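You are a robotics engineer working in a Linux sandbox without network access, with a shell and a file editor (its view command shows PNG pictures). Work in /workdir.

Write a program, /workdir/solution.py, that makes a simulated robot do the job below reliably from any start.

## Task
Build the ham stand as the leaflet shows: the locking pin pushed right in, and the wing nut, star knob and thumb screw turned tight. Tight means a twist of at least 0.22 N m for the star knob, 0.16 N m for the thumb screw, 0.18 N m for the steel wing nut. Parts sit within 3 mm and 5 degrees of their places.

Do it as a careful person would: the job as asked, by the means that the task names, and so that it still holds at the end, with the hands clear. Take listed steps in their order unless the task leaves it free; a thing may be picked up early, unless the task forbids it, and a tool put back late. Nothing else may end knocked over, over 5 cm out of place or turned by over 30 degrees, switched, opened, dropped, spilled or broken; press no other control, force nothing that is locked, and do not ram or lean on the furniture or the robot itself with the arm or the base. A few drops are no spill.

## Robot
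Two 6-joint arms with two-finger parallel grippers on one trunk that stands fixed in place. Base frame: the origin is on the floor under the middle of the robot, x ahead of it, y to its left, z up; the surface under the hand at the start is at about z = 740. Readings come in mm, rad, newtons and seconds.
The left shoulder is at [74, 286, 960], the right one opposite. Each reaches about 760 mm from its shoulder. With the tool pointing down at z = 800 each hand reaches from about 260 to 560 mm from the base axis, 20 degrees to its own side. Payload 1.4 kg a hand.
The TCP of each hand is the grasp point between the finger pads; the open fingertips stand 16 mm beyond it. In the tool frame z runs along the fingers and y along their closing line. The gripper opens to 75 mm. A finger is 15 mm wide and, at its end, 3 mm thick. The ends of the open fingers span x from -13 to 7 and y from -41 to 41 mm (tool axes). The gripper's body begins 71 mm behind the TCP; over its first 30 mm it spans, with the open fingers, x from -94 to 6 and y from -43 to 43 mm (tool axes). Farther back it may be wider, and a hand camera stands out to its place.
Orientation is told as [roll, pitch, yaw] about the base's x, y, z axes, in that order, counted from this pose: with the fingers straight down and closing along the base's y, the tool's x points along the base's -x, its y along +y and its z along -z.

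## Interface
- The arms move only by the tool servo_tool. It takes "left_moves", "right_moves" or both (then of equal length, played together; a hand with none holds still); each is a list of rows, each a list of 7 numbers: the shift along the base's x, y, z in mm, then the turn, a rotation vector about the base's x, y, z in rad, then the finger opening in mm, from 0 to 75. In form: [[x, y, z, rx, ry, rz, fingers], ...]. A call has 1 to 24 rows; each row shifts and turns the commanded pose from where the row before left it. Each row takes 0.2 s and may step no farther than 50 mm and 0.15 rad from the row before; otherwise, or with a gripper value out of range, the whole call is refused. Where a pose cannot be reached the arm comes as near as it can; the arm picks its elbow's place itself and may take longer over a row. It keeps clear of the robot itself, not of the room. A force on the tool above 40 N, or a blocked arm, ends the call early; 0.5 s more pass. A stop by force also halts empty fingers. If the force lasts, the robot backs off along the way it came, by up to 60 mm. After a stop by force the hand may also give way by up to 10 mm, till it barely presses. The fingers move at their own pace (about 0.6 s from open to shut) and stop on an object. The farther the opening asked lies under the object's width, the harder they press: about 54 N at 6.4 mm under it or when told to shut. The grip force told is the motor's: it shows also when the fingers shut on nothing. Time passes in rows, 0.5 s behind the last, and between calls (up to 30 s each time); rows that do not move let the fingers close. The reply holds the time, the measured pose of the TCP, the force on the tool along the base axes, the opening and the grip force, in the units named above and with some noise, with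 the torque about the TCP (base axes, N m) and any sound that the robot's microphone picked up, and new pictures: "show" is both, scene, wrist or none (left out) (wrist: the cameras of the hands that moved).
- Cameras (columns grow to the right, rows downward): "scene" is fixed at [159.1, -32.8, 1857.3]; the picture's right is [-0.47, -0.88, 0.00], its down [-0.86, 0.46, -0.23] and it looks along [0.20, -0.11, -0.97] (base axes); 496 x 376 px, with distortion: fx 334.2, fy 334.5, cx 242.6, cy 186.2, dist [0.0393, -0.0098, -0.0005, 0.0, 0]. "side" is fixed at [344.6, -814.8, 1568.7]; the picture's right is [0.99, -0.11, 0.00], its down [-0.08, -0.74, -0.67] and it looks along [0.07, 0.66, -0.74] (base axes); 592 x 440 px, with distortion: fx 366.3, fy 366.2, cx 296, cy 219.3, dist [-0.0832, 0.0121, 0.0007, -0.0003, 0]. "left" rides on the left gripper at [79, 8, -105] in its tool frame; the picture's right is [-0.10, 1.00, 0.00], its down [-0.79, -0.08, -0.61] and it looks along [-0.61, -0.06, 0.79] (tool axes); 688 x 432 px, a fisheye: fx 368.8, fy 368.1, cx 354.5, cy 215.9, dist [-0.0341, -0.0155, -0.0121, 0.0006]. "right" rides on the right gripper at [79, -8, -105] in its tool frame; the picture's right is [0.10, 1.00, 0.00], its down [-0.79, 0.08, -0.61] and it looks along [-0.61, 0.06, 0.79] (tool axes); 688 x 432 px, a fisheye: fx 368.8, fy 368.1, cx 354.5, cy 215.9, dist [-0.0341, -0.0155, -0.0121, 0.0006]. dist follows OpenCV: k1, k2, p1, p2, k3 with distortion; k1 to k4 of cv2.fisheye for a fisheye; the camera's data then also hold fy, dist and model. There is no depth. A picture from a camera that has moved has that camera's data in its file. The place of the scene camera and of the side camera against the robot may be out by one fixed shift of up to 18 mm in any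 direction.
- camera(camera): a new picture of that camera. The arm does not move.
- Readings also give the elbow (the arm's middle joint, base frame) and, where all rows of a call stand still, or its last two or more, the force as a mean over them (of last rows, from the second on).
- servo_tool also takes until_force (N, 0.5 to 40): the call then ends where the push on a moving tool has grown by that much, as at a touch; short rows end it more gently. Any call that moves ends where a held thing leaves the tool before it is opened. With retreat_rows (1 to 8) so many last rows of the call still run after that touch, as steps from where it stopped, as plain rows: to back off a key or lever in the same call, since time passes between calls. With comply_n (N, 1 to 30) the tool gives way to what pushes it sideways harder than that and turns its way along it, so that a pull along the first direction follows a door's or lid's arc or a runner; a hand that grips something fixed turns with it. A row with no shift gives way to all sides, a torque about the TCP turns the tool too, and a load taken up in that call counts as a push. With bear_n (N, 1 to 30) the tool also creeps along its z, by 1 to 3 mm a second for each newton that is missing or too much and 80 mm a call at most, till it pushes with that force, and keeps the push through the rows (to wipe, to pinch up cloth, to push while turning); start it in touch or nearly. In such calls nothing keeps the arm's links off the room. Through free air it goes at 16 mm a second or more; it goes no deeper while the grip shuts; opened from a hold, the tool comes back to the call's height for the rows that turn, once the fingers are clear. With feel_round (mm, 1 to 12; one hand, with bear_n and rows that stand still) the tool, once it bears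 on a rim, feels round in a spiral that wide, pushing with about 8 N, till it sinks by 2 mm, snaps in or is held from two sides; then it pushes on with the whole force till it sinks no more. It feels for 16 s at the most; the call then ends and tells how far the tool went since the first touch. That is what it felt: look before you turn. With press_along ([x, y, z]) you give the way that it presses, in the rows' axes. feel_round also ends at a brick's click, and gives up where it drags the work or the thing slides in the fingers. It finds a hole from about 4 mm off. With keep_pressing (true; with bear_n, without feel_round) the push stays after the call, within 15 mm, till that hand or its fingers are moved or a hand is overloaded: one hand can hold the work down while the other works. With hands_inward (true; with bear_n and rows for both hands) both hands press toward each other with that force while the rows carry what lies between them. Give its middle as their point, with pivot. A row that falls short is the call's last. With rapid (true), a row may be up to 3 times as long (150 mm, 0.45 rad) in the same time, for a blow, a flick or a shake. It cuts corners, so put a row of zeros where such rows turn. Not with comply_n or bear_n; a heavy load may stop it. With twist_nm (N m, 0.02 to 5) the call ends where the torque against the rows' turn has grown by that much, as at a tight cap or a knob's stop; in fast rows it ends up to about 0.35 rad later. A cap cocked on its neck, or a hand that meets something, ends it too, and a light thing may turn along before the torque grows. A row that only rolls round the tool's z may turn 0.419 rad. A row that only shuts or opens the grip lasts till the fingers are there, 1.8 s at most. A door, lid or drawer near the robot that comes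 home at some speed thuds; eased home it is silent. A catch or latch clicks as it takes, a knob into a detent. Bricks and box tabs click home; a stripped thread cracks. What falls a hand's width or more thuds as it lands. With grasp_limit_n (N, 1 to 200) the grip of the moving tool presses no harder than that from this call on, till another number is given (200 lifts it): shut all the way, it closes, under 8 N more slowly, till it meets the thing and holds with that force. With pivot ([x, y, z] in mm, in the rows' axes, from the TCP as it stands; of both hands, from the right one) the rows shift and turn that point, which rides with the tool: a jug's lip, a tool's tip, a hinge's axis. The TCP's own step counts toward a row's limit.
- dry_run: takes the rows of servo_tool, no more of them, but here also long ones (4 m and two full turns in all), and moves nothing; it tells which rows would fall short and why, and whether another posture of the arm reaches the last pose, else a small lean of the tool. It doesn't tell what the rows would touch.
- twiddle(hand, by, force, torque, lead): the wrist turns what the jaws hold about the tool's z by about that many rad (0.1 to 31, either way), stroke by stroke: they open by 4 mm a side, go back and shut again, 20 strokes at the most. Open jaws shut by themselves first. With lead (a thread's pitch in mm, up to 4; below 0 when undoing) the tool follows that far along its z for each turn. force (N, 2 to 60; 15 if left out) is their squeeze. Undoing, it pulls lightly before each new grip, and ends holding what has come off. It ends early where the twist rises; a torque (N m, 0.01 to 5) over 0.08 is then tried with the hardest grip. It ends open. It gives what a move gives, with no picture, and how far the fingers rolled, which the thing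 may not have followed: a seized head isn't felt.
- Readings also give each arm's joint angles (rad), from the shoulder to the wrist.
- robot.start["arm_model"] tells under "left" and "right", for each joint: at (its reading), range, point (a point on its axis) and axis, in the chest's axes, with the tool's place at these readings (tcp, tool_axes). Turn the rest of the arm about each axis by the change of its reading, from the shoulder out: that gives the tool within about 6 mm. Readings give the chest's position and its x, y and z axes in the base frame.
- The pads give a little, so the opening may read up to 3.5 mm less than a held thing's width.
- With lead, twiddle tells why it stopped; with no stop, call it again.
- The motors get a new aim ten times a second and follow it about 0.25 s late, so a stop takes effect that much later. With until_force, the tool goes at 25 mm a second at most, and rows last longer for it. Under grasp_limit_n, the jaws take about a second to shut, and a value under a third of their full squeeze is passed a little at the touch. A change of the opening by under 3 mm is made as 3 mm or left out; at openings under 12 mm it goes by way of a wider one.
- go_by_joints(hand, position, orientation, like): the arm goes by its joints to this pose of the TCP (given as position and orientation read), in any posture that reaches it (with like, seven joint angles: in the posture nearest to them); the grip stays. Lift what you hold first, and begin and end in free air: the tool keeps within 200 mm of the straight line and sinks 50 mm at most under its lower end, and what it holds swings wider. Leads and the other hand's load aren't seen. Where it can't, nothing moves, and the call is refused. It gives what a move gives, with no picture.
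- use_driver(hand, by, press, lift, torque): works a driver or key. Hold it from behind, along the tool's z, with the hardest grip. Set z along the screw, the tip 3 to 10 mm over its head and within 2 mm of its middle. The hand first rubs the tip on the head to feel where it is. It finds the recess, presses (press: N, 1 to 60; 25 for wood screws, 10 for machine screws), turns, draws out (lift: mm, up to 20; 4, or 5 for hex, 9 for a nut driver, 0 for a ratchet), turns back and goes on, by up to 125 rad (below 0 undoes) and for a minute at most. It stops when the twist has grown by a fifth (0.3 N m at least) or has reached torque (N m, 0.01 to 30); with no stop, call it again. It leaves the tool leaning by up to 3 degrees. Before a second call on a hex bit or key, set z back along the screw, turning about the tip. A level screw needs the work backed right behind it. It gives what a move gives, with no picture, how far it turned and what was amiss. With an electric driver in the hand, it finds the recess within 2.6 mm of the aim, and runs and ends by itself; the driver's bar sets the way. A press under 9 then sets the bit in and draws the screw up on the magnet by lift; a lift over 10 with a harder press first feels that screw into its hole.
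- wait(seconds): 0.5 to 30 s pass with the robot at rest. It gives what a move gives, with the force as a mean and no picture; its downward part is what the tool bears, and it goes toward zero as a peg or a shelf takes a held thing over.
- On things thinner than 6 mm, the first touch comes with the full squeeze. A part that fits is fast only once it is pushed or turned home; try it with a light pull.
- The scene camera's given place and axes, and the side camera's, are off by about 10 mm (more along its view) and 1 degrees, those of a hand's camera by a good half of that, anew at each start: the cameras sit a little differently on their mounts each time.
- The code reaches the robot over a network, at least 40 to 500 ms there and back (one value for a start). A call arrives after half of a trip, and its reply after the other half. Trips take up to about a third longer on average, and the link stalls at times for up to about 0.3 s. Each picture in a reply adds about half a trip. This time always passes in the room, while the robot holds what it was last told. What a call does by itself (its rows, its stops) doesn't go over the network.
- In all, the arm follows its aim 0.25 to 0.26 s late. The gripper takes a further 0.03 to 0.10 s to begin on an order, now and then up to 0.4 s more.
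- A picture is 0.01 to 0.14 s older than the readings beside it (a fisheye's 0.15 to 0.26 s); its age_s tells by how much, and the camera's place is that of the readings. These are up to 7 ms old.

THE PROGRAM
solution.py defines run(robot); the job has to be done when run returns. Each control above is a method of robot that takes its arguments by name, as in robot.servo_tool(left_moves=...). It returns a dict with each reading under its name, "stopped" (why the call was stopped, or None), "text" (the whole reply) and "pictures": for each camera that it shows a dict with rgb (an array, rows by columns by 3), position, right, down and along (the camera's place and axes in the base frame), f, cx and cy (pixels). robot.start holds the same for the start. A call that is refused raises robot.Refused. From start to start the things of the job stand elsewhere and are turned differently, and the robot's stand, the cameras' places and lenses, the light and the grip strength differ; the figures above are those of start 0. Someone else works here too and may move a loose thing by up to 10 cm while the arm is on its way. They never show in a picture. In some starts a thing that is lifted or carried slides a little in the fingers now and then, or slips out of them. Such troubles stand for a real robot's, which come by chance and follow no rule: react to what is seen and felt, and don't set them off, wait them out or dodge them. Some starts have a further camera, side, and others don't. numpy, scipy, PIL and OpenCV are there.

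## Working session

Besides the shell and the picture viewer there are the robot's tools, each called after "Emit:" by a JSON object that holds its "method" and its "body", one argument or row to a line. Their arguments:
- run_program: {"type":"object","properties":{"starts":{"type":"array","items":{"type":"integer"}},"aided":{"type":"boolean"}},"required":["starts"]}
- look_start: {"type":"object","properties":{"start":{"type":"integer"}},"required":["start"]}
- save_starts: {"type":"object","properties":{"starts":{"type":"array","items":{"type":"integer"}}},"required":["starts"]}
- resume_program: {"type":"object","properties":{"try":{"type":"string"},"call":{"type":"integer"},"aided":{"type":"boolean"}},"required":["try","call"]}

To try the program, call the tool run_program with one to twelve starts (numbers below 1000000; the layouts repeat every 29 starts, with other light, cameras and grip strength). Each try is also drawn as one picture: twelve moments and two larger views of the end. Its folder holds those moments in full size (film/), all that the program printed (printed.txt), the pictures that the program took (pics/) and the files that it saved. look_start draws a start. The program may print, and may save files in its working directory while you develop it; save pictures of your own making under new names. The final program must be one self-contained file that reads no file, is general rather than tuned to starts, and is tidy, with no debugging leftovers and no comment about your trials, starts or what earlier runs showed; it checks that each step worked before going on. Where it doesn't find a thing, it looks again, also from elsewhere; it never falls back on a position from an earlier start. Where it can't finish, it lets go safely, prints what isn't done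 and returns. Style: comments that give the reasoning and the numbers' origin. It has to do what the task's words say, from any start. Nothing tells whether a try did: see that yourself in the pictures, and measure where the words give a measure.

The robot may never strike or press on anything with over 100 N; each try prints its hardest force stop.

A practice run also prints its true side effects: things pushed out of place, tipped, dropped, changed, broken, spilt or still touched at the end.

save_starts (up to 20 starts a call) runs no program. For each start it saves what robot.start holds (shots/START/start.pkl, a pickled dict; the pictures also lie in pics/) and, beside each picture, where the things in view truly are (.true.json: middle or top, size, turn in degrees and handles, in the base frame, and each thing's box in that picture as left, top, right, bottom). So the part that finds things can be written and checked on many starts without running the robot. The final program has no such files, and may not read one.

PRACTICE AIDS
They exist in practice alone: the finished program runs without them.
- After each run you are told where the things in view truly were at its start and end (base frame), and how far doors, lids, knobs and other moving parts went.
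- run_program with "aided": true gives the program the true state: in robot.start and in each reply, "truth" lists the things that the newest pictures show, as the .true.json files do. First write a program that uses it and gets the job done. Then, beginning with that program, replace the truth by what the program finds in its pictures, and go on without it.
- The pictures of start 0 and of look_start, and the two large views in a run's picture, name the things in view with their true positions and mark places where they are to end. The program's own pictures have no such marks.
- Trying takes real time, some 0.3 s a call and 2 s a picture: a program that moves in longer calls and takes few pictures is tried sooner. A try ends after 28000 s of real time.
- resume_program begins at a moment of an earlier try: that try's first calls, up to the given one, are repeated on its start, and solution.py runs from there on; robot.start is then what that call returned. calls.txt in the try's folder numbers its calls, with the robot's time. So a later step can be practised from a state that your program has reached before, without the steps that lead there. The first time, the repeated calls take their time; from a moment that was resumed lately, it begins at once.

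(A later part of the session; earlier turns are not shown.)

```bash
cd /workdir; cat src/e_arm.py
```

```text
# ------------------------------------------------------------------ the arms
# Link lengths and joint ranges are those of robot.start["arm_model"]. The
# third of the seven joint readings never moves and is left out.

LOWER = np.array([-2.583, -1.535, 0.035, -1.535, 0.035, -2.059])
UPPER = np.array([3.019, 2.059, 3.054, 1.535, 3.106, 2.059])
TOOL_DOWN = np.diag([-1.0, 1.0, -1.0])
UPPER_ARM, FOREARM, FOREARM_BEND = 264.0, np.hypot(245, 60), np.arctan2(60, 245)
WRIST_DROP, WRIST_IN_TOOL = 74.0, np.array([-44, 0, -166.3])
OPEN = 75.0


def about_axis(axis, angle):
    return Rotation.from_rotvec(np.reshape(angle, (-1, 1)) * axis).as_matrix().reshape(*np.shape(angle), 3, 3)


def forward(side, joints):
    """Tool poses, and the shoulder, elbow, two wrist points and wrist motor, for any stack of joint angles."""
    q1, q2, q3, q4, q5, q6 = np.moveaxis(joints, -1, 0)
    yaw, fore, hand = -side * q1, q2 + q3 - np.pi / 2 - FOREARM_BEND, q2 + q3 + q4 - np.pi
    out = np.cumsum([20 + 0 * q1, UPPER_ARM * np.sin(q2), FOREARM * np.cos(fore),
                     -WRIST_DROP * np.sin(hand), 72 * np.cos(hand)], axis=0)
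    up = np.cumsum([960 + 0 * q1, UPPER_ARM * np.cos(q2), -FOREARM * np.sin(fore),
                    -WRIST_DROP * np.cos(hand), -72 * np.sin(hand)], axis=0)
    points = np.moveaxis(np.stack([60 + out * np.cos(yaw), 300 * side + out * np.sin(yaw), up], axis=-1), 0, -2)
    tools = np.zeros((*np.shape(q1), 4, 4))
    tools[..., :3, :3] = (about_axis(Z, yaw) @ about_axis(Y, hand) @ about_axis(X, side * (q5 - np.pi / 2))
                          @ about_axis(Z, side * q6) @ TOOL_DOWN)
    tools[..., :3, 3] = points[..., 3, :] - tools[..., :3, :3] @ WRIST_IN_TOOL
    tools[..., 3, 3] = 1
    return tools, points


def inverse(side, tools):
    """Joint angles for any stack of tool poses, and their room to the nearest limit (below 0: out of reach)."""
    wrist = tools[..., :3, 3] + tools[..., :3, :3] @ WRIST_IN_TOOL - (60, 300 * side, 960)
    yaw = np.arctan2(wrist[..., 1], wrist[..., 0])
    cos, sin = np.cos(yaw)[..., None], np.sin(yaw)[..., None]
    x, y, z = np.moveaxis(tools[..., :3, :3] @ TOOL_DOWN, -2, 0)
    x, y = cos * x + sin * y, cos * y - sin * x
    hand = np.arctan2(x[..., 2], z[..., 2])
    out = np.hypot(wrist[..., 0], wrist[..., 1]) - 20 + WRIST_DROP * np.sin(hand)
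    up = wrist[..., 2] + WRIST_DROP * np.cos(hand)
    fold = (out ** 2 + up ** 2 - UPPER_ARM ** 2 - FOREARM ** 2) / (2 * UPPER_ARM * FOREARM)
    elbow = np.arccos(fold.clip(-1, 1))
    q2 = np.arctan2(out, up) - np.arctan2(FOREARM * np.sin(elbow), UPPER_ARM + FOREARM * np.cos(elbow))
    q3 = elbow + FOREARM_BEND
    joints = np.stack([-side * yaw, q2, q3, wrap(hand + np.pi - q2 - q3),
                       np.pi / 2 - side * np.arcsin(y[..., 2].clip(-1, 1)),
                       side * np.arctan2(y[..., 0], y[..., 1])], axis=-1)
    # A nearly straight elbow, a wrist folded by 80 degrees and a wrist over the shoulder count as limits too.
    return joints, np.min([np.minimum(joints - LOWER, UPPER - joints).min(axis=-1), 2 * (0.95 - fold),
                           1.4 - abs(joints[..., 4] - np.pi / 2), wrist[..., 0] / 200 - 0.1], axis=0)


def jacobian(side, joints):
    """The tool's twist in its own axes for a turn of each joint."""
    tools = forward(side, joints + np.vstack([np.zeros(6), 1e-5 * np.eye(6)]))[0]
    change = inv(tools[0]) @ tools[1:] / 1e-5
    return np.vstack([change[:, :3, 3].T, change[:, 2, 1], change[:, 0, 2], change[:, 1, 0]])


def gravity(side, joints):
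    """Torque of the arm's weight on each joint in N m, from rough link masses."""
    tools, points = forward(side, joints + np.vstack([np.zeros(6), 1e-5 * np.eye(6)]))
    energy = points[..., 2] @ [0, 1.25, 0.7, 0.6, 0] + 0.7 * apply(tools, [(-40, 0, -90)])[:, 0, 2]
    return -9.81e-3 * (energy[1:] - energy[0]) / 1e-5


def tool_pose(place, yaw=0.0, pitch=0.0):
    """The fingers point down, then lean forward by pitch; then all turns about the vertical."""
    return pose(place, rot(yaw * Z) @ rot(-pitch * Y) @ TOOL_DOWN)


class Friction:
    """How far each motor trails its command: an offset from load and drift, and friction either way.

    A small Kalman filter per joint learns the offset and the friction's scale.
    """

    # From slow test moves, in rad: the lag at no load and per N m, and its scatter from move to move.
    IDLE = np.array([6.5, 4, 4, 11, 11, 11]) / 1000
    PER_LOAD = np.array([0, 2.3, 2.8, 6, 12, 0]) / 1000
    SCATTER = np.array([2, 1.8, 2.8, 3.3, 2.2, 2]) / 1000

    def __init__(self, side):
        self.side = side
        self.state, self.doubt = np.tile([0.0, 1.0], (6, 1)), np.tile(np.diag([0.005, 0.2]) ** 2, (6, 1, 1))

    def slopes(self, motors, way):
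        return np.column_stack([np.ones(6), way * (self.IDLE + self.PER_LOAD * abs(gravity(self.side, motors)))])

    def lag(self, motors, way=np.zeros(6)):
        """How far the command must lead motors that go this way (-1, 1; 0 leaves them at ease)."""
        return (self.slopes(motors, way) * self.state).sum(axis=1)

    def blur(self, amount):
        self.doubt += (self.SCATTER[:, None, None] * np.diag([1, 0]) + np.diag([0, 0.02])) ** 2 * amount

    def learn(self, motors, way, lag):
        slopes = self.slopes(motors, way)
        spread = np.einsum("jab,jb->ja", self.doubt, slopes)
        gain = spread * (abs(way) / ((slopes * spread).sum(axis=1) + self.SCATTER ** 2))[:, None]
        self.state += gain * (lag - self.lag(motors, way)).clip(-0.03, 0.03)[:, None]
        self.doubt -= gain[:, :, None] * spread[:, None]


class Arm:
    """One arm, steered by the true angles of its links.

    A link stands off its motor by a zero error, by the gear's play and by
    sag; these are learnt from pictures. A motor stands off its command by
    friction; that is learnt from the readings.
    """

    # Half the play in rad, from slow test moves.
    PLAY = np.array([3.1, 1.5, 0.5, 2.2, 5.2, 8.5]) / 1000
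    # What the model leaves unexplained; it changes as a joint moves.
    WOBBLE = np.array([1.5, 1.5, 2, 3, 4, 4]) / 1000

    def __init__(self, robot, belief, name):
        self.robot, self.belief, self.name = robot, belief, name
        self.side = side = 1 if name == "left" else -1
        self.errors = np.concatenate([np.zeros(6), self.PLAY, np.zeros(12)])
        self.slot = belief.join(self, np.concatenate([
            [0.03] * 6, 0.4 * self.PLAY + 0.0005, [1e-6, 0.001, 0.002, 0.01, 0.01, 1e-6], self.WOBBLE]))
        # The camera's place as told; its true mount is off by some mm, most along its view.
        along = unit(np.array([-0.6094, -0.0599 * side, 0.7906]))
        down = unit(np.cross(along, [-0.0978 * side, 0.9952, 0]))
        self.told_mount = pose((79, 7.85 * side, -104.85), np.column_stack([np.cross(down, along), down, along]))
        self.camera = Frame(belief, self, self.told_mount, [3.5, 3.5, 7, 0.008, 0.008, 0.008])
        self.slack = np.zeros(6)        # where each link is within its play, -1 to 1
        self.friction = Friction(side)
        self.adrift = np.zeros(6, bool)  # joints whose command is unknown since a stop
        self.held, self.grip, self.order = None, None, OPEN
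        self.motors = self.command = self.read_motors(robot.start)
        self.read(robot.start)

    # -- where it is

    def read_motors(self, reply):
        axes = Rotation.from_euler("xyz", reply[self.name + "_orientation"]).as_matrix() @ TOOL_DOWN
        by_pose = inverse(self.side, pose(reply[self.name + "_position"], axes))[0]
        # Both kinds of reading carry some 0.5 mrad of noise.
        return (by_pose + np.delete(reply[self.name + "_joint angles"], 2)) / 2

    def read(self, reply):
        self.opening, self.squeeze = reply[self.name + "_opening"], reply[self.name + "_gripper_force"]
        self.force = np.array(reply[self.name + "_ft_force"])
        self.track(self.read_motors(reply))

    def track(self, motors):
        """Takes up a move of the motors: the play first, then the links follow."""
        step, self.motors = motors - self.motors, motors
        self.slack = (self.slack - step / self.errors[6:12].clip(0.0005)).clip(-1, 1)
        self.shake(np.exp(-abs(step) / 0.4 - np.minimum(abs(step) / 0.03, 0.2)))

    def shake(self, keep=np.zeros(6), spread=1):
        wobble = slice(self.slot.stop - 6, self.slot.stop)
        self.belief.fade(wobble, keep, np.diag((spread * self.WOBBLE) ** 2 * (1 - keep ** 2)))
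        self.errors[-6:] *= keep

    def features(self, motors, slack):
        return np.hstack([np.eye(6), np.diag(slack), np.diag(gravity(self.side, motors)), np.eye(6)])

    @property
    def joints(self):
        return self.motors + self.features(self.motors, self.slack) @ self.errors

    @property
    def pose(self):
        return forward(self.side, self.joints)[0]

    def slopes(self):
        out = np.zeros((6, len(self.belief.covariance)))
        out[:, self.slot] = jacobian(self.side, self.joints) @ self.features(self.motors, self.slack)
        return out

    def correct(self, step):
        self.errors += step

    def solve(self, tools):
        """Link angles for tool poses, and the room that they leave the motors."""
        joints, room = inverse(self.side, tools)
        motors = joints - self.errors[:6]
        return joints, np.minimum(room, np.minimum(motors - LOWER, UPPER - motors).min(axis=-1))

    # -- moving it

    def send(self, commands, opening=None, **options):
        """Plays motor commands, a row each unless the step is too long. Returns why it stopped, if it did."""
        self.order = self.order if opening is None else opening
        steps = [self.command]
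        for command in commands:
            command = command.clip(LOWER + 0.003, UPPER - 0.003)
            distance, angle = apart(*forward(self.side, np.array([steps[-1], command]))[0])
            count = int(max(distance / 42, angle / 0.125, abs(command - steps[-1]).max() / 0.125)) + 1
            steps += list(np.linspace(steps[-1], command, count + 1)[1:])
        for first in range(0, len(steps) - 1, 24):
            part = np.array(steps[first:first + 25])
            tools = forward(self.side, part)[0]
            rows = [[*(b[:3, 3] - a[:3, 3]), *rotvec(b[:3, :3] @ a[:3, :3].T), self.order]
                    for a, b in zip(tools, tools[1:])]
            reply = self.robot.servo_tool(**{self.name + "_moves": np.array(rows).tolist()}, **options)
            if not reply["stopped"]:
                for command in part[1:-1]:  # the way the motors took decides where the play lies
                    low, high = (command - self.friction.lag(command, way) for way in (1, -1))
                    if ((self.motors < low - 0.02) | (self.motors > high + 0.02)).any():
                        self.track(self.motors.clip(low - 0.02, high + 0.02))
            self.read(reply)
            self.command, self.reply = part[-1], reply
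            if reply["stopped"]:
                # The command is now a pose from the moment of the stop; the arm comes to rest near it.
                self.read(self.robot.wait(seconds=0.5))
                self.command, self.adrift = self.motors, np.ones(6, bool)
                return reply["stopped"]
        return None

    def commands(self, path):
        """Motor commands that take the links through these angles, and the way each motor goes last."""
        out, way, here = [], np.zeros(6), self.joints
        motors, slack = self.motors, self.slack
        for joints in path:
            moving = abs(joints - here) > 0.0003
            turn = np.where(moving, np.sign(joints - here), way)
            slack = np.where(moving, -turn, slack)
            if (turn != way).any() and not out:  # take up the friction first, so that all joints start together
                out.append(motors + self.friction.lag(motors, turn))
            way, here = turn, np.where(moving, joints, here)
            motors = np.where(moving, joints - self.features(motors, slack) @ self.errors, motors)
            motors = np.where(moving, joints - self.features(motors, slack) @ self.errors, motors)
            out.append(motors + self.friction.lag(motors, way))
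        return out, way, motors

    def follow(self, path, opening=None, free=True, **options):
        """Moves along link angles. In free air the lag that remains is friction, and is learnt."""
        start = self.motors
        commands, way, _ = self.commands(path)
        stopped = self.send(commands + commands[-1:], opening, **options)
        self.friction.blur(0.15 + 8 * norm(self.motors - start))
        if free and not stopped:
            found = self.adrift & (way * (self.motors - start) > 0.004)
            self.command = np.where(found, self.motors + self.friction.lag(self.motors, way), self.command)
            self.friction.learn(self.motors, way * ~self.adrift, self.command - self.motors)
            self.adrift = self.adrift & ~found
        return stopped

    def relax(self, opening=None, rows=1, **options):
        """Sets the command where the motors are, so that they neither press nor creep."""
        ease = np.where(self.adrift, self.command, self.motors + self.friction.lag(self.motors))
        return self.send([ease] * rows, opening, **options)

    def clasp(self, opening, **options):
        """Works the fingers with the arm at rest."""
        self.send([self.command] * 2, opening, **options)

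    def through(self, tools):
        """Link angles through some tool poses, which must all be in reach."""
        joints, room = self.solve(np.array(tools))
        if room.min() < min(-0.01, self.solve(self.pose)[1] - 0.01):
            raise Trouble(f"the {self.name} arm does not reach")
        return joints

    def line(self, goal, step=8.0):
        """Link angles along the straight line to a tool pose."""
        start = self.pose
        distance, angle = apart(start, goal)
        count = int(max(distance / step, angle * 150 / step)) + 1
        return self.through([between(start, goal, k / count) for k in range(1, count + 1)])

    def settle(self, goal, within=0.7, point=(0, 0, 0), loose=None):
        """Brings a point of the tool within so many mm of its place at a pose near by; along loose it may miss thrice that.

        Each joint that moves stops a little at random, so only as few of them move as it takes.
        """
        weights = np.diag([1, 1, 1, 50, 50, 50.0])
        if loose is not None:
            loose = goal[:3, :3].T @ loose
            weights[:3, :3] -= 2 / 3 * np.outer(loose, loose)
        weights = weights @ adjoint(pose(-np.asarray(point, float)))
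        subsets = np.array(list(itertools.product((0, 1), repeat=6))[1:])
        for _ in range(8):
            miss = weights @ to_twist(inv(self.pose) @ goal)
            if norm(miss) < within:
                break
            slopes = weights @ jacobian(self.side, self.joints)
            steps = np.linalg.pinv(slopes * subsets[:, None]) @ miss
            scatter = (slopes ** 2).sum(axis=0) * Friction.SCATTER ** 2
            step = steps[(((steps @ slopes.T - miss) ** 2).sum(axis=1) + subsets @ scatter).argmin()]
            if self.follow(np.linspace(self.joints, self.joints + step, int(norm(miss) / 8) + 2)[1:]):
                break

    def wiggle(self, start, shift, radius):
        """Goes slowly along a line in small circles, so that what meets a rim lightly slips into its hole."""
        across = unit(np.cross(shift, X if abs(unit(shift)[2]) > 0.5 else Z))
        shares = np.linspace(0, 1, 23)[1:]
        radii = radius * np.minimum(1, np.minimum(4 * shares, 8 * (1 - shares)))
        circles = about_axis(unit(shift), 22 * shares + np.random.uniform(0, 2 * np.pi)) @ across * radii[:, None]
        self.follow(self.through([shifted(start, share * shift + aside) for share, aside in zip(shares, circles)]), free=False)

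    def look(self):
        self.relax(rows=2, show="wrist")  # the picture is up to 0.26 s older than the readings
        return View(self.reply["pictures"][self.name])
```

```bash
cd /workdir; cat src/f_bench.py src/h_plans.py
```

```text
# ------------------------------------------------------------------ the bench

# Balls along an arm: shares of the five points that forward() gives, and radii.
LINK_SHARES = np.array([[1 - s, s, 0, 0, 0] for s in (0, 0.25, 0.5, 0.75)]
                       + [[0, 1 - s, s, 0, 0] for s in np.linspace(0, 1, 6)] + [[0, 0, 0, 1, 0], [0, 0, 0, 0, 1]])
LINK_RADII = np.array([45, 38, 38, 38, 45, 45, 45, 42, 40, 40, 42, 44])


class Bench:
    """Both arms and the things on the table: seeing them, and moving among them."""

    def __init__(self, robot):
        self.belief, self.things = Belief(), {}
        self.table = Frame(self.belief, None, np.eye(4), np.zeros(6))
        # Until the table is surveyed the hands stay above its tallest part and near the robot.
        self.floor, self.area = TABLE + 190, np.array([[150, -700], [900, 520]])
        self.left, self.right = self.arms = [Arm(robot, self.belief, name) for name in ("left", "right")]
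        self.rng = np.random.default_rng(0)
        for arm in self.arms:
            self.find_mount(arm, View(robot.start["pictures"][arm.name]))

    def other(self, arm):
        return self.right if arm is self.left else self.left

    def add(self, kind):
        if kind not in self.things:
            self.things[kind] = Thing(self.table, kind)
        return self.things[kind]

    # -- seeing

    def find_mount(self, arm, view):
        """The fingers in the picture tell how the camera sits on the hand."""
        seen = inv(arm.camera.local)
        slopes = -adjoint(arm.camera.local) @ arm.camera.slopes_in(arm)
        prior = self.belief.predict(slopes) + np.diag([0.3, 0.1, 0.3, 0.002, 0.002, 0.002]) ** 2
        fit = Fit(view, fingers(round(arm.opening, 1)), seen, prior, [(PALM, seen, 2)])
        if fit.support > 0.5:
            self.belief.learn(slopes, prior, fit.twist, fit.covariance)
        return fit

    def screens(self, arm, thing=None):
        """What may hide a thing from a hand's camera."""
        back = inv(arm.camera.pose)
        out = [(model, back @ hand.pose, margin) for hand, margin in ((arm, 0.8), (self.other(arm), 4))
               for model in (fingers(round(2 * hand.opening) / 2), PALM)]
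        return out + [(other.model, back @ other.pose, -0.3) for other in self.things.values() if other is not thing]

    def fit(self, arm, view, thing, screens=None, turn=np.eye(4)):
        seen = inv(arm.camera.pose) @ thing.pose @ turn
        slopes = adjoint(inv(turn)) @ thing.slopes_in(arm.camera)
        # No fit is better than the model and the lens: some 0.1 mm and 0.2 % of the distance.
        middle = apply(seen, thing.model.middle)
        sight = seen[:3, :3].T @ middle
        floor = np.diag([0.1] * 3 + [0.1 / thing.model.radius] * 3) ** 2
        floor[:3, :3] += 0.002 ** 2 * np.outer(sight, sight)
        carry = adjoint(pose(thing.model.middle))
        prior = self.belief.predict(slopes) + carry @ floor @ carry.T
        fit = Fit(view, thing.model, seen, prior, screens or self.screens(arm, thing))
        fit.slopes, fit.prior = slopes, prior
        return fit

    def observe(self, arm, view, thing, least=None, screens=None):
        """Corrects the belief by a thing's edges in a new picture; tells whether they were there."""
        fit = self.fit(arm, view, thing, screens)
        # A steel part shows a third of its edges or more, a wooden one half; a wrong pose finds about half as many.
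        least = least or (0.4 if thing.kind.colour == "wood" else 0.26)
        found = fit.count > 8 and fit.support > least and fit.surprise < 40
        if found:
            self.belief.learn(fit.slopes, fit.prior, fit.twist, fit.covariance)
        return found

    def scan(self, arm, view, wanted):
        """Observes the stand as far as it is built, which steadies the view, and then the wanted things."""
        stand = [thing for thing in self.things.values() if thing.kind is BOARD or isinstance(thing.parent, Thing)]
        found = {}
        for thing in sorted({*stand, *wanted}, key=lambda thing: (thing not in stand, -thing.model.radius)):
            found[thing] = self.observe(arm, view, thing)
            if thing in wanted and not any(found.values()):  # the arm may be farther off than thought
                arm.shake(spread=2)
                found[thing] = self.observe(arm, view, thing)
        return all(found[thing] for thing in wanted)

    # -- keeping clear

    def clearance(self, arm, joints, opening, ignore=(), load=None, others=None):
        """The least gap in mm between the arm and anything else, for a stack of joint angles.

        load is (kind, pose in the tool) of a thing in the hand; others are the other arm's angles, if not its present ones.
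        """
        tools, points = forward(arm.side, joints)
        balls = hand_balls(round(opening))
        if load:
            balls = np.vstack([balls, np.pad(apply(load[1], load[0].skin), ((0, 0), (0, 1)))])
        links = LINK_SHARES @ points
        centres = np.concatenate([apply(tools, balls[:, :3]), links[:, 4:]], axis=1)
        radii = np.r_[balls[:, 3], LINK_RADII[4:] + 8]
        x, y, z = np.moveaxis(centres, -1, 0)
        # Table, wall on the left, and the robot's stand: the slab under its shoulders and the pole.
        gaps = np.min([z - self.floor, self.area[1, 1] - 15 - y, np.maximum(x - 135, z - 900), np.maximum(x - 40, abs(y) - 90)], axis=0)
        obstacles = [(thing.model, thing.pose) for thing in self.things.values() if thing not in ignore and thing is not arm.held]
        other = self.other(arm)
        if other not in ignore:
            tool, points = forward(other.side, other.joints if others is None else others)
            obstacles.append((hand_body(round(other.opening) if others is None else 60), tool))
            spans = cdist(centres.reshape(-1, 3), LINK_SHARES @ points) - LINK_RADII - 10
            gaps = np.minimum(gaps, spans.min(axis=1).reshape(gaps.shape))
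        low, high = centres.min(axis=(0, 1)) - 70, centres.max(axis=(0, 1)) + 70
        for model, where in obstacles:
            middle = apply(where, model.middle)
            if (middle > low - model.radius).all() and (middle < high + model.radius).all():
                near = (x - middle[0]) ** 2 + (y - middle[1]) ** 2 + (z - middle[2]) ** 2 < (model.radius + 30 + radii) ** 2
                if near.any():
                    gaps[near] = np.minimum(gaps[near], model.gap(apply(inv(where), centres[near])))
        # The hand must also miss its own arm, up to the middle of the forearm.
        some = np.flatnonzero(radii[:len(balls)] > 18).tolist() + list(range(0, len(balls), 12))
        own = np.linalg.norm(centres[:, some, None] - links[:, None, :8], axis=-1) - radii[some, None] - LINK_RADII[:8]
        return np.minimum((gaps - radii).min(axis=1), own.min(axis=(1, 2)) + 10)

    def route(self, arm, goal, opening):
        """Corners of a path in joint space that keeps 20 mm off, as far as its ends allow."""
        start = arm.joints
        load = (arm.held.kind, arm.held.local) if arm.held else None
        ends = self.clearance(arm, np.array([start, goal]), opening, load=load)
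        lever = np.array([450, 450, 400, 250, 180, 100])

        def length(a, b):
            return np.linalg.norm((a - b) * lever, axis=-1)

        def free(a, b):
            joints = np.linspace(a, b, int(length(a, b) / 15) + 2)[1:]
            wanted = np.minimum(20, np.minimum(ends[0] + 0.15 * length(joints, start),
                                               ends[1] + 0.15 * length(joints, goal)) - 1.5)
            return all((self.clearance(arm, joints[k::3], opening, load=load) >= wanted[k::3]).all()
                       for k in range(min(3, len(joints))))

        trees = [[[start]], [[goal]]]  # each node is the path from its root
        path = [start, goal] if free(start, goal) else None
        for attempt in range(400):
            if path:
                break
            # Ways round lead mostly upward: shoulder back, elbow open.
            aim = start + self.rng.uniform(-0.1, 1.1) * (goal - start)
            aim += min(0.3 + attempt / 40, 2) * self.rng.normal([0, -0.25, -0.05, 0, 0, 0], 0.25)
            aim[1:4] -= 0 if attempt % 2 else (0.05, 0.15, -0.1)
            if attempt > 20 and attempt % 3 == 0:  # feel a way out of a narrow end
                tree = min(trees, key=len)
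                aim = tree[self.rng.integers(len(tree))][-1] + self.rng.normal(0, 50 / lever)
            if abs(inverse(arm.side, forward(arm.side, aim)[0])[0] - aim).max() > 1e-6 or \
                    arm.solve(forward(arm.side, aim)[0])[1] < 0.04:
                continue
            joined = []
            for tree in trees:
                for branch in sorted(tree, key=lambda nodes: length(nodes[-1], aim))[:2]:
                    if free(branch[-1], aim):
                        tree.append(branch + [aim])
                        joined.append(tree[-1])
                        break
            if len(joined) == 2:
                path = joined[0] + joined[1][-2::-1]
        if not path:
            raise Trouble(f"the {arm.name} arm finds no free way")
        for k in range(len(path) - 2, 0, -1):
            if free(path[k - 1], path[k + 1]):
                del path[k]
        return path

    def travel(self, arm, goal, opening=None):
        """Goes to link angles by a free way."""
        for _ in range(3):
            corners = self.route(arm, goal, max(arm.opening, opening or 0))
            path = []
            for a, b in zip(corners, corners[1:]):
                # Short first and last steps keep the arm from swinging wide.
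                count = int(abs(b - a).max() / 0.08) + 3
                shares = np.linspace(0, 1, count + 1)[1:]
                path += list(a + (b - a) * (0.15 * shares + 0.85 * shares ** 2 * (3 - 2 * shares))[:, None])
            if not arm.follow(path, opening) and abs(arm.joints - goal).max() < 0.06:
                return
            arm.relax()
        raise Trouble(f"the {arm.name} arm is stopped on its way")


# ------------------------------------------------------------------ choosing grasps

BACK = pose((0, 0, -40))  # the open hand comes and goes along its fingers, from this far
LIFT = 45 * Z             # enough to draw the ring and the screw out of the holder


class Grasp:
    """The tool's pose in a part's frame, the width that it holds and how far it opens to take it."""

    def __init__(self, tool, width, depth, skew=0.0, cost=0.0):
        self.tool, self.width, self.depth, self.skew, self.cost = tool, width, depth, skew, cost
        self.opening = min(round(width + 16 + 45 * skew), OPEN)


@functools.lru_cache(maxsize=None)
def grasps(kind, skew=0.0):
    """All ways to hold a part. Skewed ones only serve to fetch a part that lies badly."""
    out = []
    for middle, axis, width in kind.pinches:
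        across = X if abs(axis[2]) > 0.5 else Z
        turns = [rot(sign * skew * about) for sign in (-1, 1) for about in (across, np.cross(axis, across))]
        # The pads grip near their tips: the part lies 5 to 12 mm beyond the TCP.
        for turn, (depth, cost), sign, angle in itertools.product(
                turns if skew else turns[:1], [(5, 0), (9, 0.15), (12, 0.6)], (1, -1), np.arange(0, 360, 7.5)):
            along = rot(axis * angle * DEG) @ across
            axes = turn @ np.column_stack([np.cross(sign * axis, along), sign * axis, along])
            grasp = Grasp(pose(middle - depth * axes[:, 2], axes), width, depth, skew,
                          cost + norm(middle - kind.model.middle) / 50 + 4 * skew)
            wide = hand_balls(grasp.opening)
            balls = np.vstack([wide, wide + (0, 0, -20, 0), wide if skew else hand_balls(round(width + 3))])
            if (kind.model.gap(apply(grasp.tool, balls[:, :3])) - balls[:, 3]).min() > 0:
                out.append(grasp)
    return out


class Planner:
    """Weighs grasps by how well the arms reach them and how free the hand stays."""

    def __init__(self, bench):
        self.bench, self.rng = bench, bench.rng

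    def costs(self, arm, thing, tools, openings, shift):
        """The cost of holding a thing at each tool pose, of moving it by shift and of coming or leaving empty."""
        joints, room = arm.solve(np.array([tools, tools @ BACK, shifted(tools, shift)]))
        room = room.min(axis=0)
        gaps, ignore = np.where(room > 0.04, np.inf, 0), (thing, self.bench.other(arm))
        for opening in np.unique(openings):
            for stage, less in zip(joints, (0, 0, 16)):
                index = np.flatnonzero((openings == opening) & (gaps > 0.9))
                if len(index):
                    gaps[index] = np.minimum(gaps[index], self.bench.clearance(arm, stage[index], opening - less, ignore))
        return np.where(gaps > 0.9, 0.1 / room.clip(0.04) + 1.5 / gaps.clip(0.9), np.inf)

    def table(self, arm, thing, holds, poses, shift, allowed=True):
        """Costs for each pose of the thing (rows) and each of some grasps (columns)."""
        tools, openings = np.array([grasp.tool for grasp in holds]), np.array([grasp.opening for grasp in holds])
        out = np.full((len(poses), len(holds)), np.inf)
        rows, columns = np.nonzero(np.broadcast_to(allowed, out.shape))
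        for first in range(0, len(rows), 3000):
            i, j = rows[first:first + 3000], columns[first:first + 3000]
            out[i, j] = self.costs(arm, thing, np.array(poses)[i] @ tools[j], openings[j], shift)
        return out

    def spots(self, thing):
        """Free places on the table, in all safe ways of lying, in random order."""
        bench, kind = self.bench, thing.kind
        for _ in range(20000):
            rest = kind.stands[self.rng.integers(len(kind.stands))]
            place = self.rng.uniform((bench.area[0, 0] + 30, -480, 0), (600, 450, 0))
            where = yawed(self.rng.uniform(0, 2 * np.pi), place) @ shifted(rest, -apply(rest, kind.model.middle) * (1, 1, 0))
            skin = apply(where, kind.skin)
            if (skin[:, :2] > bench.area[0] + 20).all() and (skin[:, :2] < bench.area[1] - 20).all() and all(
                    other.model.distance(apply(inv(other.pose), skin)).min() > 25
                    for other in bench.things.values() if other is not thing):
                yield where

    def draw(self, costs):
        """A random index, the likelier the cheaper."""
        return np.argmin(costs - self.rng.gumbel(size=len(costs)) * 0.7)

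    def meeting(self, thing, giver, given, taken):
        """The cost and the thing's pose of a hand-over between two grasps."""
        bench, taker = self.bench, self.bench.other(giver)
        for one, two in ((given, taken), (taken, given)):
            balls = hand_balls(one.opening)
            balls = np.vstack([balls, balls + (0, 0, -20, 0)])
            if (hand_body(two.opening).gap(apply(inv(two.tool) @ one.tool, balls[:, :3])) - balls[:, 3]).min() < 6:
                return np.inf, None
        poses = np.tile(np.eye(4), (400, 1, 1))
        poses[:, :3, :3] = Rotation.random(400, self.rng).as_matrix()
        poses[:, :3, 3] = self.rng.uniform((300, -120, 860), (500, 120, 1050), (400, 3))
        ends = [(giver, given), (taker, taken)]
        room = np.min([arm.solve(poses @ grasp.tool @ back)[1] for arm, grasp in ends for back in (np.eye(4), BACK)], axis=0)
        for k in np.argsort(-room)[:4]:
            if room[k] > 0.15:
                joints = {arm: arm.solve(poses[k] @ grasp.tool @ np.array([np.eye(4), BACK]))[0] for arm, grasp in ends}
                if all(bench.clearance(arm, joints[arm], grasp.opening, (thing, bench.other(arm)), (thing.kind, inv(grasp.tool))).min() > 25
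                       and bench.clearance(arm, joints[arm], grasp.opening, (thing,), others=joints[bench.other(arm)][0]).min() > 3
                       for arm, grasp in ends):
                    return 0.2 / room[k], poses[k]
        return np.inf, None

    def choose(self, thing, ends):
        """The next leg toward a goal, where ends holds each arm's cost of each grasp there.

        Gives the hand and the grasp to take the thing with, the pose to bring it to
        if that grasp does not do for the goal, and the other hand's grasp if it takes over there.
        """
        arms, holds = self.bench.arms, grasps(thing.kind)
        ends = {arm: ends[arm] + [grasp.cost for grasp in holds] for arm in arms}
        legs = [(np.inf,)]
        for skew in (0.0, 20 * DEG, 35 * DEG):
            firsts = grasps(thing.kind, skew) if skew else holds
            starts = {arm: self.table(arm, thing, firsts, [thing.pose], LIFT)[0] for arm in arms}
            for arm in () if skew else arms:
                total = starts[arm] + ends[arm]
                legs.append((total.min(), arm, holds[total.argmin()], None, None))
            starts = {arm: costs + [grasp.cost for grasp in firsts] for arm, costs in starts.items() if costs.min() < np.inf}
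            for count, spot in enumerate(itertools.islice(self.spots(thing), 300 if starts else 0)):
                # A second grip costs 3; the longer the search, the less it asks.
                if min(leg[0] for leg in legs) < 4 + count / 25:
                    break
                for arm, costs in starts.items():
                    taker = self.bench.other(arm)
                    if not skew and ends[taker].min() < np.inf:
                        i, j = self.draw(costs), self.draw(ends[taker])
                        cost, where = self.meeting(thing, arm, holds[i], holds[j])
                        legs.append((3.5 + (costs[i] + cost + ends[taker][j]) / 2, arm, holds[i], where, holds[j]))
                    if skew and spot[2, :3] @ thing.pose[2, :3] < 0.99:
                        continue  # a skewed grip is too loose to turn the part over
                    total = costs + self.table(arm, thing, firsts, [spot], LIFT, costs < np.inf)[0]
                    if total.min() < np.inf:
                        rest = min((ends[hand] + self.table(hand, thing, holds, [spot], LIFT, ends[hand] < np.inf)[0]).min()
                                   for hand in arms)
                        # If no grip leads on from there, the part is at least brought within good reach.
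                        rest = min(rest, 22 + norm(spot[:2, 3] - (330, 0)) / 100)
                        legs.append((3 + (total.min() + rest) / 2, arm, firsts[total.argmin()], spot, None))
            if starts:
                break
        best = min(legs, key=lambda leg: leg[0])
        if best[0] == np.inf:
            raise Trouble(f"no hand can take the {thing.kind.name}")
        self.cost = best[0]
        return best[1:]
```

```bash
cd /workdir; cat src/g_search.py
```

```text
# ------------------------------------------------------------------ finding things

def ramp(values, low, high):
    return ((values - low) / (high - low)).clip(0, 1)


class Shot:
    """A picture with the state of the arm that took it, kept for searching."""

    def __init__(self, arm, view):
        self.arm, self.view, self.state = arm, view, (arm.motors, arm.slack)
        hand = inv(arm.camera.local)
        self.screens = [(fingers(round(2 * arm.opening) / 2), hand, 1.5), (PALM, hand, 1.5)]
        self.clear = ~(self.cover(*self.screens[0][:2]) | self.cover(*self.screens[1][:2]))
        self.camera = arm.camera.pose

    @contextlib.contextmanager
    def revisit(self):
        """Thinks of the arm as it stood for this picture."""
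        arm = self.arm
        now, (arm.motors, arm.slack) = (arm.motors, arm.slack), self.state
        arm.shake()
        yield
        arm.motors, arm.slack = now
        arm.shake()

    def cover(self, model, seen):
        """The pixels that a model covers, with a rim of 3 px."""
        mask = np.zeros(self.view.rgb.shape[:2], np.uint8)
        for solid in model.solids:
            ends = solid.points[[edge[:2] for edge in solid.edges]]
            points = apply(seen, np.linspace(ends[:, 0], ends[:, 1], 9).reshape(-1, 3))
            points = points[points[:, 2] > 5]
            if len(points):
                cv2.fillConvexPoly(mask, cv2.convexHull(self.view.project(points).astype(np.int32)), 1)
        return cv2.dilate(mask, np.ones((7, 7), np.uint8)) > 0

    def at(self, image, points):
        """Values of an image at a grid of points of the room, and whether each is in view."""
        pixels = self.view.project(apply(inv(self.camera), points))
        return sample(image, pixels), self.view.inside(pixels) & (sample(self.clear.astype(np.uint8), pixels) > 0)

    def colours(self, green):
        """How wooden, steely and dark each pixel is against the table's green.

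        Red over green exceeds the table's by 0.15 on steel and 0.45 on wood;
        green over blue by 0.4 on wood; the knob is a third as bright.
        """
        light, red, yellow = np.moveaxis(self.view.channels - green, 2, 0)
        wood = ramp(red, 0.15, 0.3) * ramp(yellow, 0.05, 0.2)
        dark = ramp(-light, 0.6, 0.95) * (1 - wood)
        return {"wood": wood, "dark": dark, "steel": ramp(red, 0.04, 0.11) * (1 - wood) * (1 - dark)}


def level_grid(low, high, cell, height):
    x, y = np.meshgrid(np.arange(low[0], high[0], cell), np.arange(low[1], high[1], cell), indexing="ij")
    return np.dstack([x, y, np.full(x.shape, height)])


class Finder:
    """Searches the table for things by colour and shape, and confirms them by their edges."""

    # Inward swing, reach, pitch and inward turn of the hand for a round of pictures. Together
    # they show each spot of the table at least twice; 1000 mm up the hand passes over everything.
    ROUND = [(60, 300, 0, -70), (45, 250, 10, -35), (25, 380, 10, 10), (-15, 350, 10, 105),
             (0, 300, 10, -20), (-15, 350, 0, -70)]

    def __init__(self, bench):
        self.bench, self.green = bench, {}

    def station(self, arm, swing, reach, pitch, turn, height=1000):
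        yaw = -arm.side * swing * DEG
        place = (60 + reach * np.cos(yaw), 300 * arm.side + reach * np.sin(yaw), height)
        return arm.solve(tool_pose(place, yaw, pitch * DEG) @ yawed(arm.side * turn * DEG))[0]

    def park(self, arm):
        goal = self.station(arm, -22, 220, 10, 0, 1020)
        if abs(arm.joints - goal).max() > 0.1:
            self.bench.travel(arm, goal)

    def round(self):
        shots = []
        for arm in self.bench.arms:
            self.park(self.bench.other(arm))
            for station in self.ROUND:
                with contextlib.suppress(Trouble):
                    self.bench.travel(arm, self.station(arm, *station), 0)  # shut fingers hide the least
                    shots.append(Shot(arm, arm.look()))
        return shots

    def calibrate(self):
        """Finds the board and learns the arms' errors from it; gives the pictures."""
        bench, shots = self.bench, self.round()
        self.find_table(shots)
        self.find_board(shots)
        for arm in bench.arms[::-1]:
            self.park(bench.other(arm))
            for _ in range(5):
                with contextlib.suppress(Trouble):
                    bench.travel(arm, self.telling_view(arm))
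                    view = arm.look()
                    bench.observe(arm, view, bench.things[BOARD])
                    shots.append(Shot(arm, view))
        for shot in shots:
            with shot.revisit():
                shot.camera = shot.arm.camera.pose
        self.find_table(shots)
        return shots

    def survey(self, shots):
        self.find_leaflet(shots)
        for kind in (HOLDER, ARM, POST, PIN, RING, REST, KNOB, SCREW, NUT):
            self.find(kind, shots)
        self.bench.floor = TABLE

    def find_table(self, shots):
        """The table's colour in each camera, and where that colour ends."""
        grid = level_grid((100, -900), (1100, 900), 8, TABLE)
        votes = np.zeros(grid.shape[:2])
        for arm in self.bench.arms:
            seen = [(shot, *shot.at(shot.view.channels, grid)) for shot in shots if shot.arm is arm]
            # Nothing else there has so little red in it as the table.
            middle = (abs(grid[..., :2] - (450, 0)) < (250, 450)).all(axis=-1)
            colours = np.vstack([values[ok & middle] for _, values, ok in seen])
            self.green[arm] = np.median(colours[colours[:, 1] < np.percentile(colours[:, 1], 60)], axis=0)
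            for shot, values, ok in seen:
                votes += ok * np.where(abs(values - self.green[arm])[..., 1:].max(axis=-1) < 0.07, 1, -1)
        rows, columns = np.nonzero(cv2.erode((votes > 0).astype(np.uint8), np.ones((5, 5), np.uint8)))
        self.bench.area = np.percentile(grid[rows, columns, :2], [0.2, 99.8], axis=0) + [[-16], [16]]

    def find_leaflet(self, shots):
        """It stands on a patch of table that no picture shows, facing the robot; green shows before and beside it."""
        grid, board = level_grid((100, -900), (1100, 900), 8, TABLE), self.bench.things[BOARD]
        free = np.zeros(grid.shape[:2])
        for shot in shots:
            values, ok = shot.at(shot.view.channels, grid)
            free = np.maximum(free, ok & (abs(values - self.green[shot.arm])[..., 1:].max(axis=-1) < 0.07))
        free[BOARD.model.distance(apply(inv(board.pose), grid + 10 * Z)) < 8] = 0.5
        found = []
        for yaw in np.arange(-135, -45, 2) * DEG:
            x, y, _ = np.moveaxis(apply(yawed(-yaw), level_grid((-320, -320), (321, 321), 8, 0)), -1, 0)
            inside = (abs(x) < 206) & (y > 4) & (y < 190)
            before, beside = (abs(x) < 210) & (abs(y + 12) < 10), (abs(abs(x) - 225) < 12) & (abs(y - 40) < 50)
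            scores = cv2.filter2D(free, -1, sum(sign * part / part.sum() for sign, part in ((-2, inside), (1, before), (1, beside))))
            found.append((scores.max(), yawed(yaw, grid.reshape(-1, 3)[scores.argmax()])))
        score, where = max(found, key=lambda entry: entry[0])
        if score > 1:  # of 2
            self.bench.add(LEAFLET).lay(where, 8, 0.03)

    def find_board(self, shots):
        bench = self.bench
        guess = self.candidates(BOARD, shots)[0][1]
        shots = sorted(shots, key=lambda shot: -self.share(shot, BOARD, guess))
        # Before they are calibrated, the cameras are up to 20 mm and some degrees off.
        ends = [self.weigh(BOARD, guess @ turn, shots, [10, 10, 8, 0.03, 0.03, 0.04]) for turn in BOARD.alike]
        board = bench.add(BOARD)
        bench.table.blur([15, 15, 0, 0, 0, 0.04], guess)
        board.lay(max(ends, key=lambda end: end[0])[1], 0.1, 0.0005)
        count = 0
        for shot in shots:
            if self.share(shot, BOARD, board.pose) > 0.3:
                with shot.revisit():
                    count += bench.observe(shot.arm, shot.view, board, 0.5, shot.screens)
        if count < 3:
            raise Trouble("the board is not found")

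    def telling_view(self, arm):
        """Link angles that show the board and at which the arm's pose is least sure."""
        bench, board = self.bench, self.bench.things[BOARD]
        joints = bench.rng.uniform([-0.4, -0.8, 0.7, -0.6, 0.6, -1.8], [1.1, 1.0, 2.4, 1.4, 2.5, 1.8], (3000, 6))
        tools = forward(arm.side, joints)[0]
        seen = apply(inv(tools @ arm.camera.local), board.middle[None])[:, 0]
        # The middle of the picture's free half lies 16 degrees above its centre.
        good = (unit(seen) @ (0, -0.28, 0.96) > 0.95) & (seen[:, 2] < 480) & (tools[:, 0, 3] < 520)
        joints = joints[good & (arm.solve(tools)[1] > 0.08)][:60]
        joints = joints[bench.clearance(arm, joints, arm.opening) > 20]
        if not len(joints):
            raise Trouble("no view of the board")
        doubts = []
        for angles in joints:
            slopes = arm.features(angles, np.sign(arm.joints - angles))[:, :-6]
            doubt = slopes @ bench.belief.covariance[arm.slot, arm.slot][:-6, :-6] @ slopes.T
            lever = np.diag([1, 1, 1, 150, 150, 150]) @ jacobian(arm.side, angles)
            doubts.append(np.trace(lever @ doubt @ lever.T))
        return joints[np.argmax(doubts)]

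    def viewpoints(self, arm, points, used=(), rise=55 * DEG, ignore=(), room=25):
        """(cost, link angles) of the best place for a camera to see some points from, if there is one.

        It is near, about rise above level, and far in angle from the camera places already used.
        """
        bench, rng, count, middle = self.bench, self.bench.rng, 3000, np.mean(points, axis=0)
        high, around = rng.normal(rise, 0.3, count).clip(0.1, 1.5), rng.uniform(0, 2 * np.pi, count)
        ways = np.column_stack([np.cos(high) * np.cos(around), np.cos(high) * np.sin(around), np.sin(high)])
        least = 130 + 1.2 * np.linalg.norm(points - middle, axis=1).max()
        distance = least + rng.exponential(60, count)
        right = unit(np.cross(ways, rng.normal(size=(count, 3))))
        cameras = np.tile(np.eye(4), (count, 1, 1))
        # The part of the picture that the fingers leave free lies 17 degrees above its centre.
        cameras[:, :3, :3] = np.stack([right, np.cross(right, ways), -ways], axis=-1) @ rot(-17 * DEG * X)
        cameras[:, :3, 3] = middle + ways * distance[:, None]
        joints, reach = arm.solve(cameras @ inv(arm.camera.local))
        costs = (distance - least) / 60 + 2 * abs(high - rise) + 0.05 / reach.clip(0.01) + 0.3 * abs(joints - arm.joints).max(axis=1)
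        for place in used:
            costs += 4 * (ways @ unit(place - middle)).clip(0) ** 4
        order = [k for k in np.argsort(costs) if reach[k] > 0.08][:80]
        other = bench.other(arm)
        screens = [(thing.model, thing.pose) for thing in bench.things.values() if thing not in ignore]
        screens.append((hand_body(round(other.opening)), other.pose))
        links, best = LINK_SHARES @ forward(other.side, other.joints)[1], (np.inf, None)
        for k, gap in zip(order, bench.clearance(arm, joints[order], 0) if order else ()):
            if gap > room and costs[k] < best[0]:
                eye = cameras[k, :3, 3]
                hidden = np.any([model.hides(apply(inv(where), eye), apply(inv(where), points)) for model, where in screens], axis=0)
                behind = (cdist(np.linspace(eye, middle, 12), links) < LINK_RADII).any()
                best = min(best, (costs[k] + 8 * max(hidden.mean(), behind), joints[k]), key=lambda entry: entry[0])
        return best

    def close_looks(self, points, count, ignore=(), rise=50 * DEG):
        """Pictures of some points from near by, each from another side."""
        bench, shots = self.bench, []
        for _ in range(count + 2):
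            used = [shot.camera[:3, 3] for shot in shots]
            options = [(*self.viewpoints(arm, points, used, rise, ignore), arm) for arm in bench.arms if not arm.held]
            _, joints, arm = min(options, key=lambda option: option[0])
            with contextlib.suppress(Trouble):
                if joints is not None:
                    self.park(bench.other(arm))
                    bench.travel(arm, joints, 0)
                    view = arm.look()
                    bench.scan(arm, view, ())
                    shots.append(Shot(arm, view))
            if len(shots) == count:
                break
        return shots

    def locate(self, kind):
        thing = self.bench.things[kind]
        shots = self.close_looks(apply(thing.pose, kind.skin), 2, (thing,))
        reach = kind.model.radius + 20
        if not self.find(kind, shots, thing.middle[:2] + [[-reach], [reach]]):
            raise Trouble(f"the {kind.name} is not found")
        if kind is POST:  # its cross hole shows only from low down
            foot = kind.skin[kind.skin[:, 2] < 40]
            shots += self.close_looks(apply(thing.pose, foot), 1, (thing,), 20 * DEG)
        evidence = np.zeros(len(kind.alike))
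        for shot in shots:
            with shot.revisit():
                self.bench.observe(shot.arm, shot.view, thing)
                evidence += [self.bench.fit(shot.arm, shot.view, thing, turn=turn).evidence for turn in kind.alike]
        print('alike', evidence.round(1))
        if evidence.argmax():
            thing.lay(thing.pose @ kind.alike[evidence.argmax()], 2, 2 / kind.model.radius)

    def share(self, shot, kind, where):
        return shot.at(shot.view.channels, apply(where, kind.skin)[None])[1].mean()

    def candidates(self, kind, shots, area=None):
        """Poses at which the thing's colour fills its cross-sections and ends at their rims, best first."""
        images = []
        for shot in shots:  # what is explained by a known thing says nothing
            colours = shot.colours(self.green[shot.arm])
            known = np.zeros(shot.clear.shape, np.float32)
            for other in self.bench.things.values():
                if other.kind is not kind:
                    covered = shot.cover(other.model, inv(shot.camera) @ other.pose)
                    known = np.maximum(known, covered * (1 if other.kind is LEAFLET else colours[other.kind.colour]))
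            images.append(np.dstack([colours[kind.colour], 1 - known]).astype(np.float32))
        low, high = self.bench.area if area is None else np.clip(area, *self.bench.area)
        cell = float(np.clip(kind.model.radius / 18, 2.5, 8))
        pad = int((kind.model.radius + 30) / cell)
        yaws = np.linspace(0, 2 * np.pi, int(np.clip(kind.model.radius / 2, 24, 72)), endpoint=False)
        rng, found = np.random.default_rng(0), []
        for rest in kind.rests + kind.perches:
            rest = shifted(rest, -apply(rest, kind.model.middle) * (1, 1, 0))
            levels = []
            for height in np.percentile(apply(rest, kind.skin)[:, 2], [15, 50, 85]) - 1:
                grid, total, weight = level_grid(low, high, cell, height), 0.02, 0.3
                for shot, image in zip(shots, images):
                    values, ok = shot.at(image, grid)
                    trust = ok * values[..., 1] * 300 ** 2 / ((grid - shot.camera[:3, 3]) ** 2).sum(axis=-1)
                    total, weight = total + trust * values[..., 0], weight + trust
                local = level_grid((-pad * cell,) * 2, (pad * cell,) * 2, cell, height)
                inside = kind.model.gap(apply(inv(rest), local)) < 1.5
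                away = cv2.distanceTransform((~inside).astype(np.uint8), cv2.DIST_L2, 3) * cell
                rim = (away > cell) & (away < 8 + 2 * cell)
                levels.append((np.pad((total / weight) ** 1.5, 2 * pad, constant_values=0.2).astype(np.float32),
                               [rng.permutation(local[part])[:70] for part in (inside, rim)]))
            # Only spots with much of the colour about them are worth all the turns.
            size = 2 * int(0.4 * kind.model.radius / cell) + 3
            dense = cv2.blur(sum(level for level, _ in levels), (size, size))[2 * pad:-2 * pad, 2 * pad:-2 * pad]
            dense -= 0.7 * cv2.blur(dense, (3 * size, 3 * size))
            i, j = np.unravel_index(np.argsort(-dense, axis=None)[:2500], dense.shape)
            scores = np.zeros((len(yaws), len(i)))
            for score, yaw in zip(scores, yaws):
                for level, parts in levels:
                    for sign, points in zip((1, -1), parts):
                        steps = np.round(apply(yawed(yaw), points)[:, :2] / cell).astype(int) + 2 * pad
                        cells = (i * level.shape[1] + j)[:, None] + steps @ (level.shape[1], 1)
                        score += sign * level.ravel()[cells].mean(axis=1) / len(levels)
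            for _ in range(3):
                k, n = np.unravel_index(scores.argmax(), scores.shape)
                found.append((scores[k, n], yawed(yaws[k], grid[i[n], j[n]] * (1, 1, 0)) @ rest))
                near = np.hypot(i - i[n], j - j[n]) * cell < 0.3 * kind.model.radius + 8
                for turn in kind.same:
                    twin = found[-1][1] @ turn @ inv(rest)
                    if twin[2, 2] > 0.9:
                        scores[np.outer(abs(wrap(yaws - heading(twin[:3, 0]))) < 0.7, near)] = -1
        return sorted((entry for entry in found if self.vacant(kind, entry[1])), key=lambda entry: -entry[0])

    def vacant(self, kind, where):
        """Whether a pose leaves the known things their room."""
        skin = apply(where, kind.skin)
        return all((other.model.gap(apply(inv(other.pose), skin)) < -3).mean() < 0.1
                   for other in self.bench.things.values() if other.kind is not kind)

    def weigh(self, kind, where, shots, sigma=None):
        """Fits a guess in the three best pictures; gives the evidence and the mean of the fitted poses."""
        middle = apply(where, kind.model.middle)
        shots = sorted(shots, key=lambda shot: -self.share(shot, kind, where) / norm(shot.camera[:3, 3] - middle))[:3]
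        size = max(kind.model.radius / 70, 1)
        root = adjoint(inv(where) @ pose(middle)) * (sigma or [3 * size, 3 * size, 1.5, 0.012, 0.012, 0.12 / size])
        fits = []
        for shot in shots:
            back = inv(shot.camera)
            screens = shot.screens + [(other.model, back @ other.pose, -0.3)
                                      for other in self.bench.things.values() if other.kind is not kind]
            fits.append(Fit(shot.view, kind.model, back @ where, root @ root.T, screens))
        weights = np.array([max(fit.evidence, 0) + 1e-3 for fit in fits])
        moved = where @ from_twist(weights @ [fit.twist for fit in fits] / weights.sum())
        turn = rotvec(moved[:3, :3] @ where[:3, :3].T)[2]
        where = shifted(turned(where, middle, turn * Z), (apply(moved, kind.model.middle) - middle) * (1, 1, 0))
        return sum(fit.evidence for fit in fits) / max(sum(fit.count for fit in fits), 10), where

    def find(self, kind, shots, area=None):
        """Looks for a thing in some pictures and, if it is there, believes so."""
        guesses = self.candidates(kind, shots, area)
        best, answer, self.log = 0.1, None, []
        for score, guess in guesses[:5]:
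            if score > max(0.7 * guesses[0][0], 0.1):
                for turn in kind.alike:
                    evidence, where = self.weigh(kind, guess @ turn, shots)
                    self.log.append((kind, score, evidence, where))
                    if evidence + score > best:
                        best, answer = evidence + score, where
        if answer is not None:
            self.bench.add(kind).lay(answer, 3, min(4 / kind.model.radius, 0.15))
        return answer is not None
```

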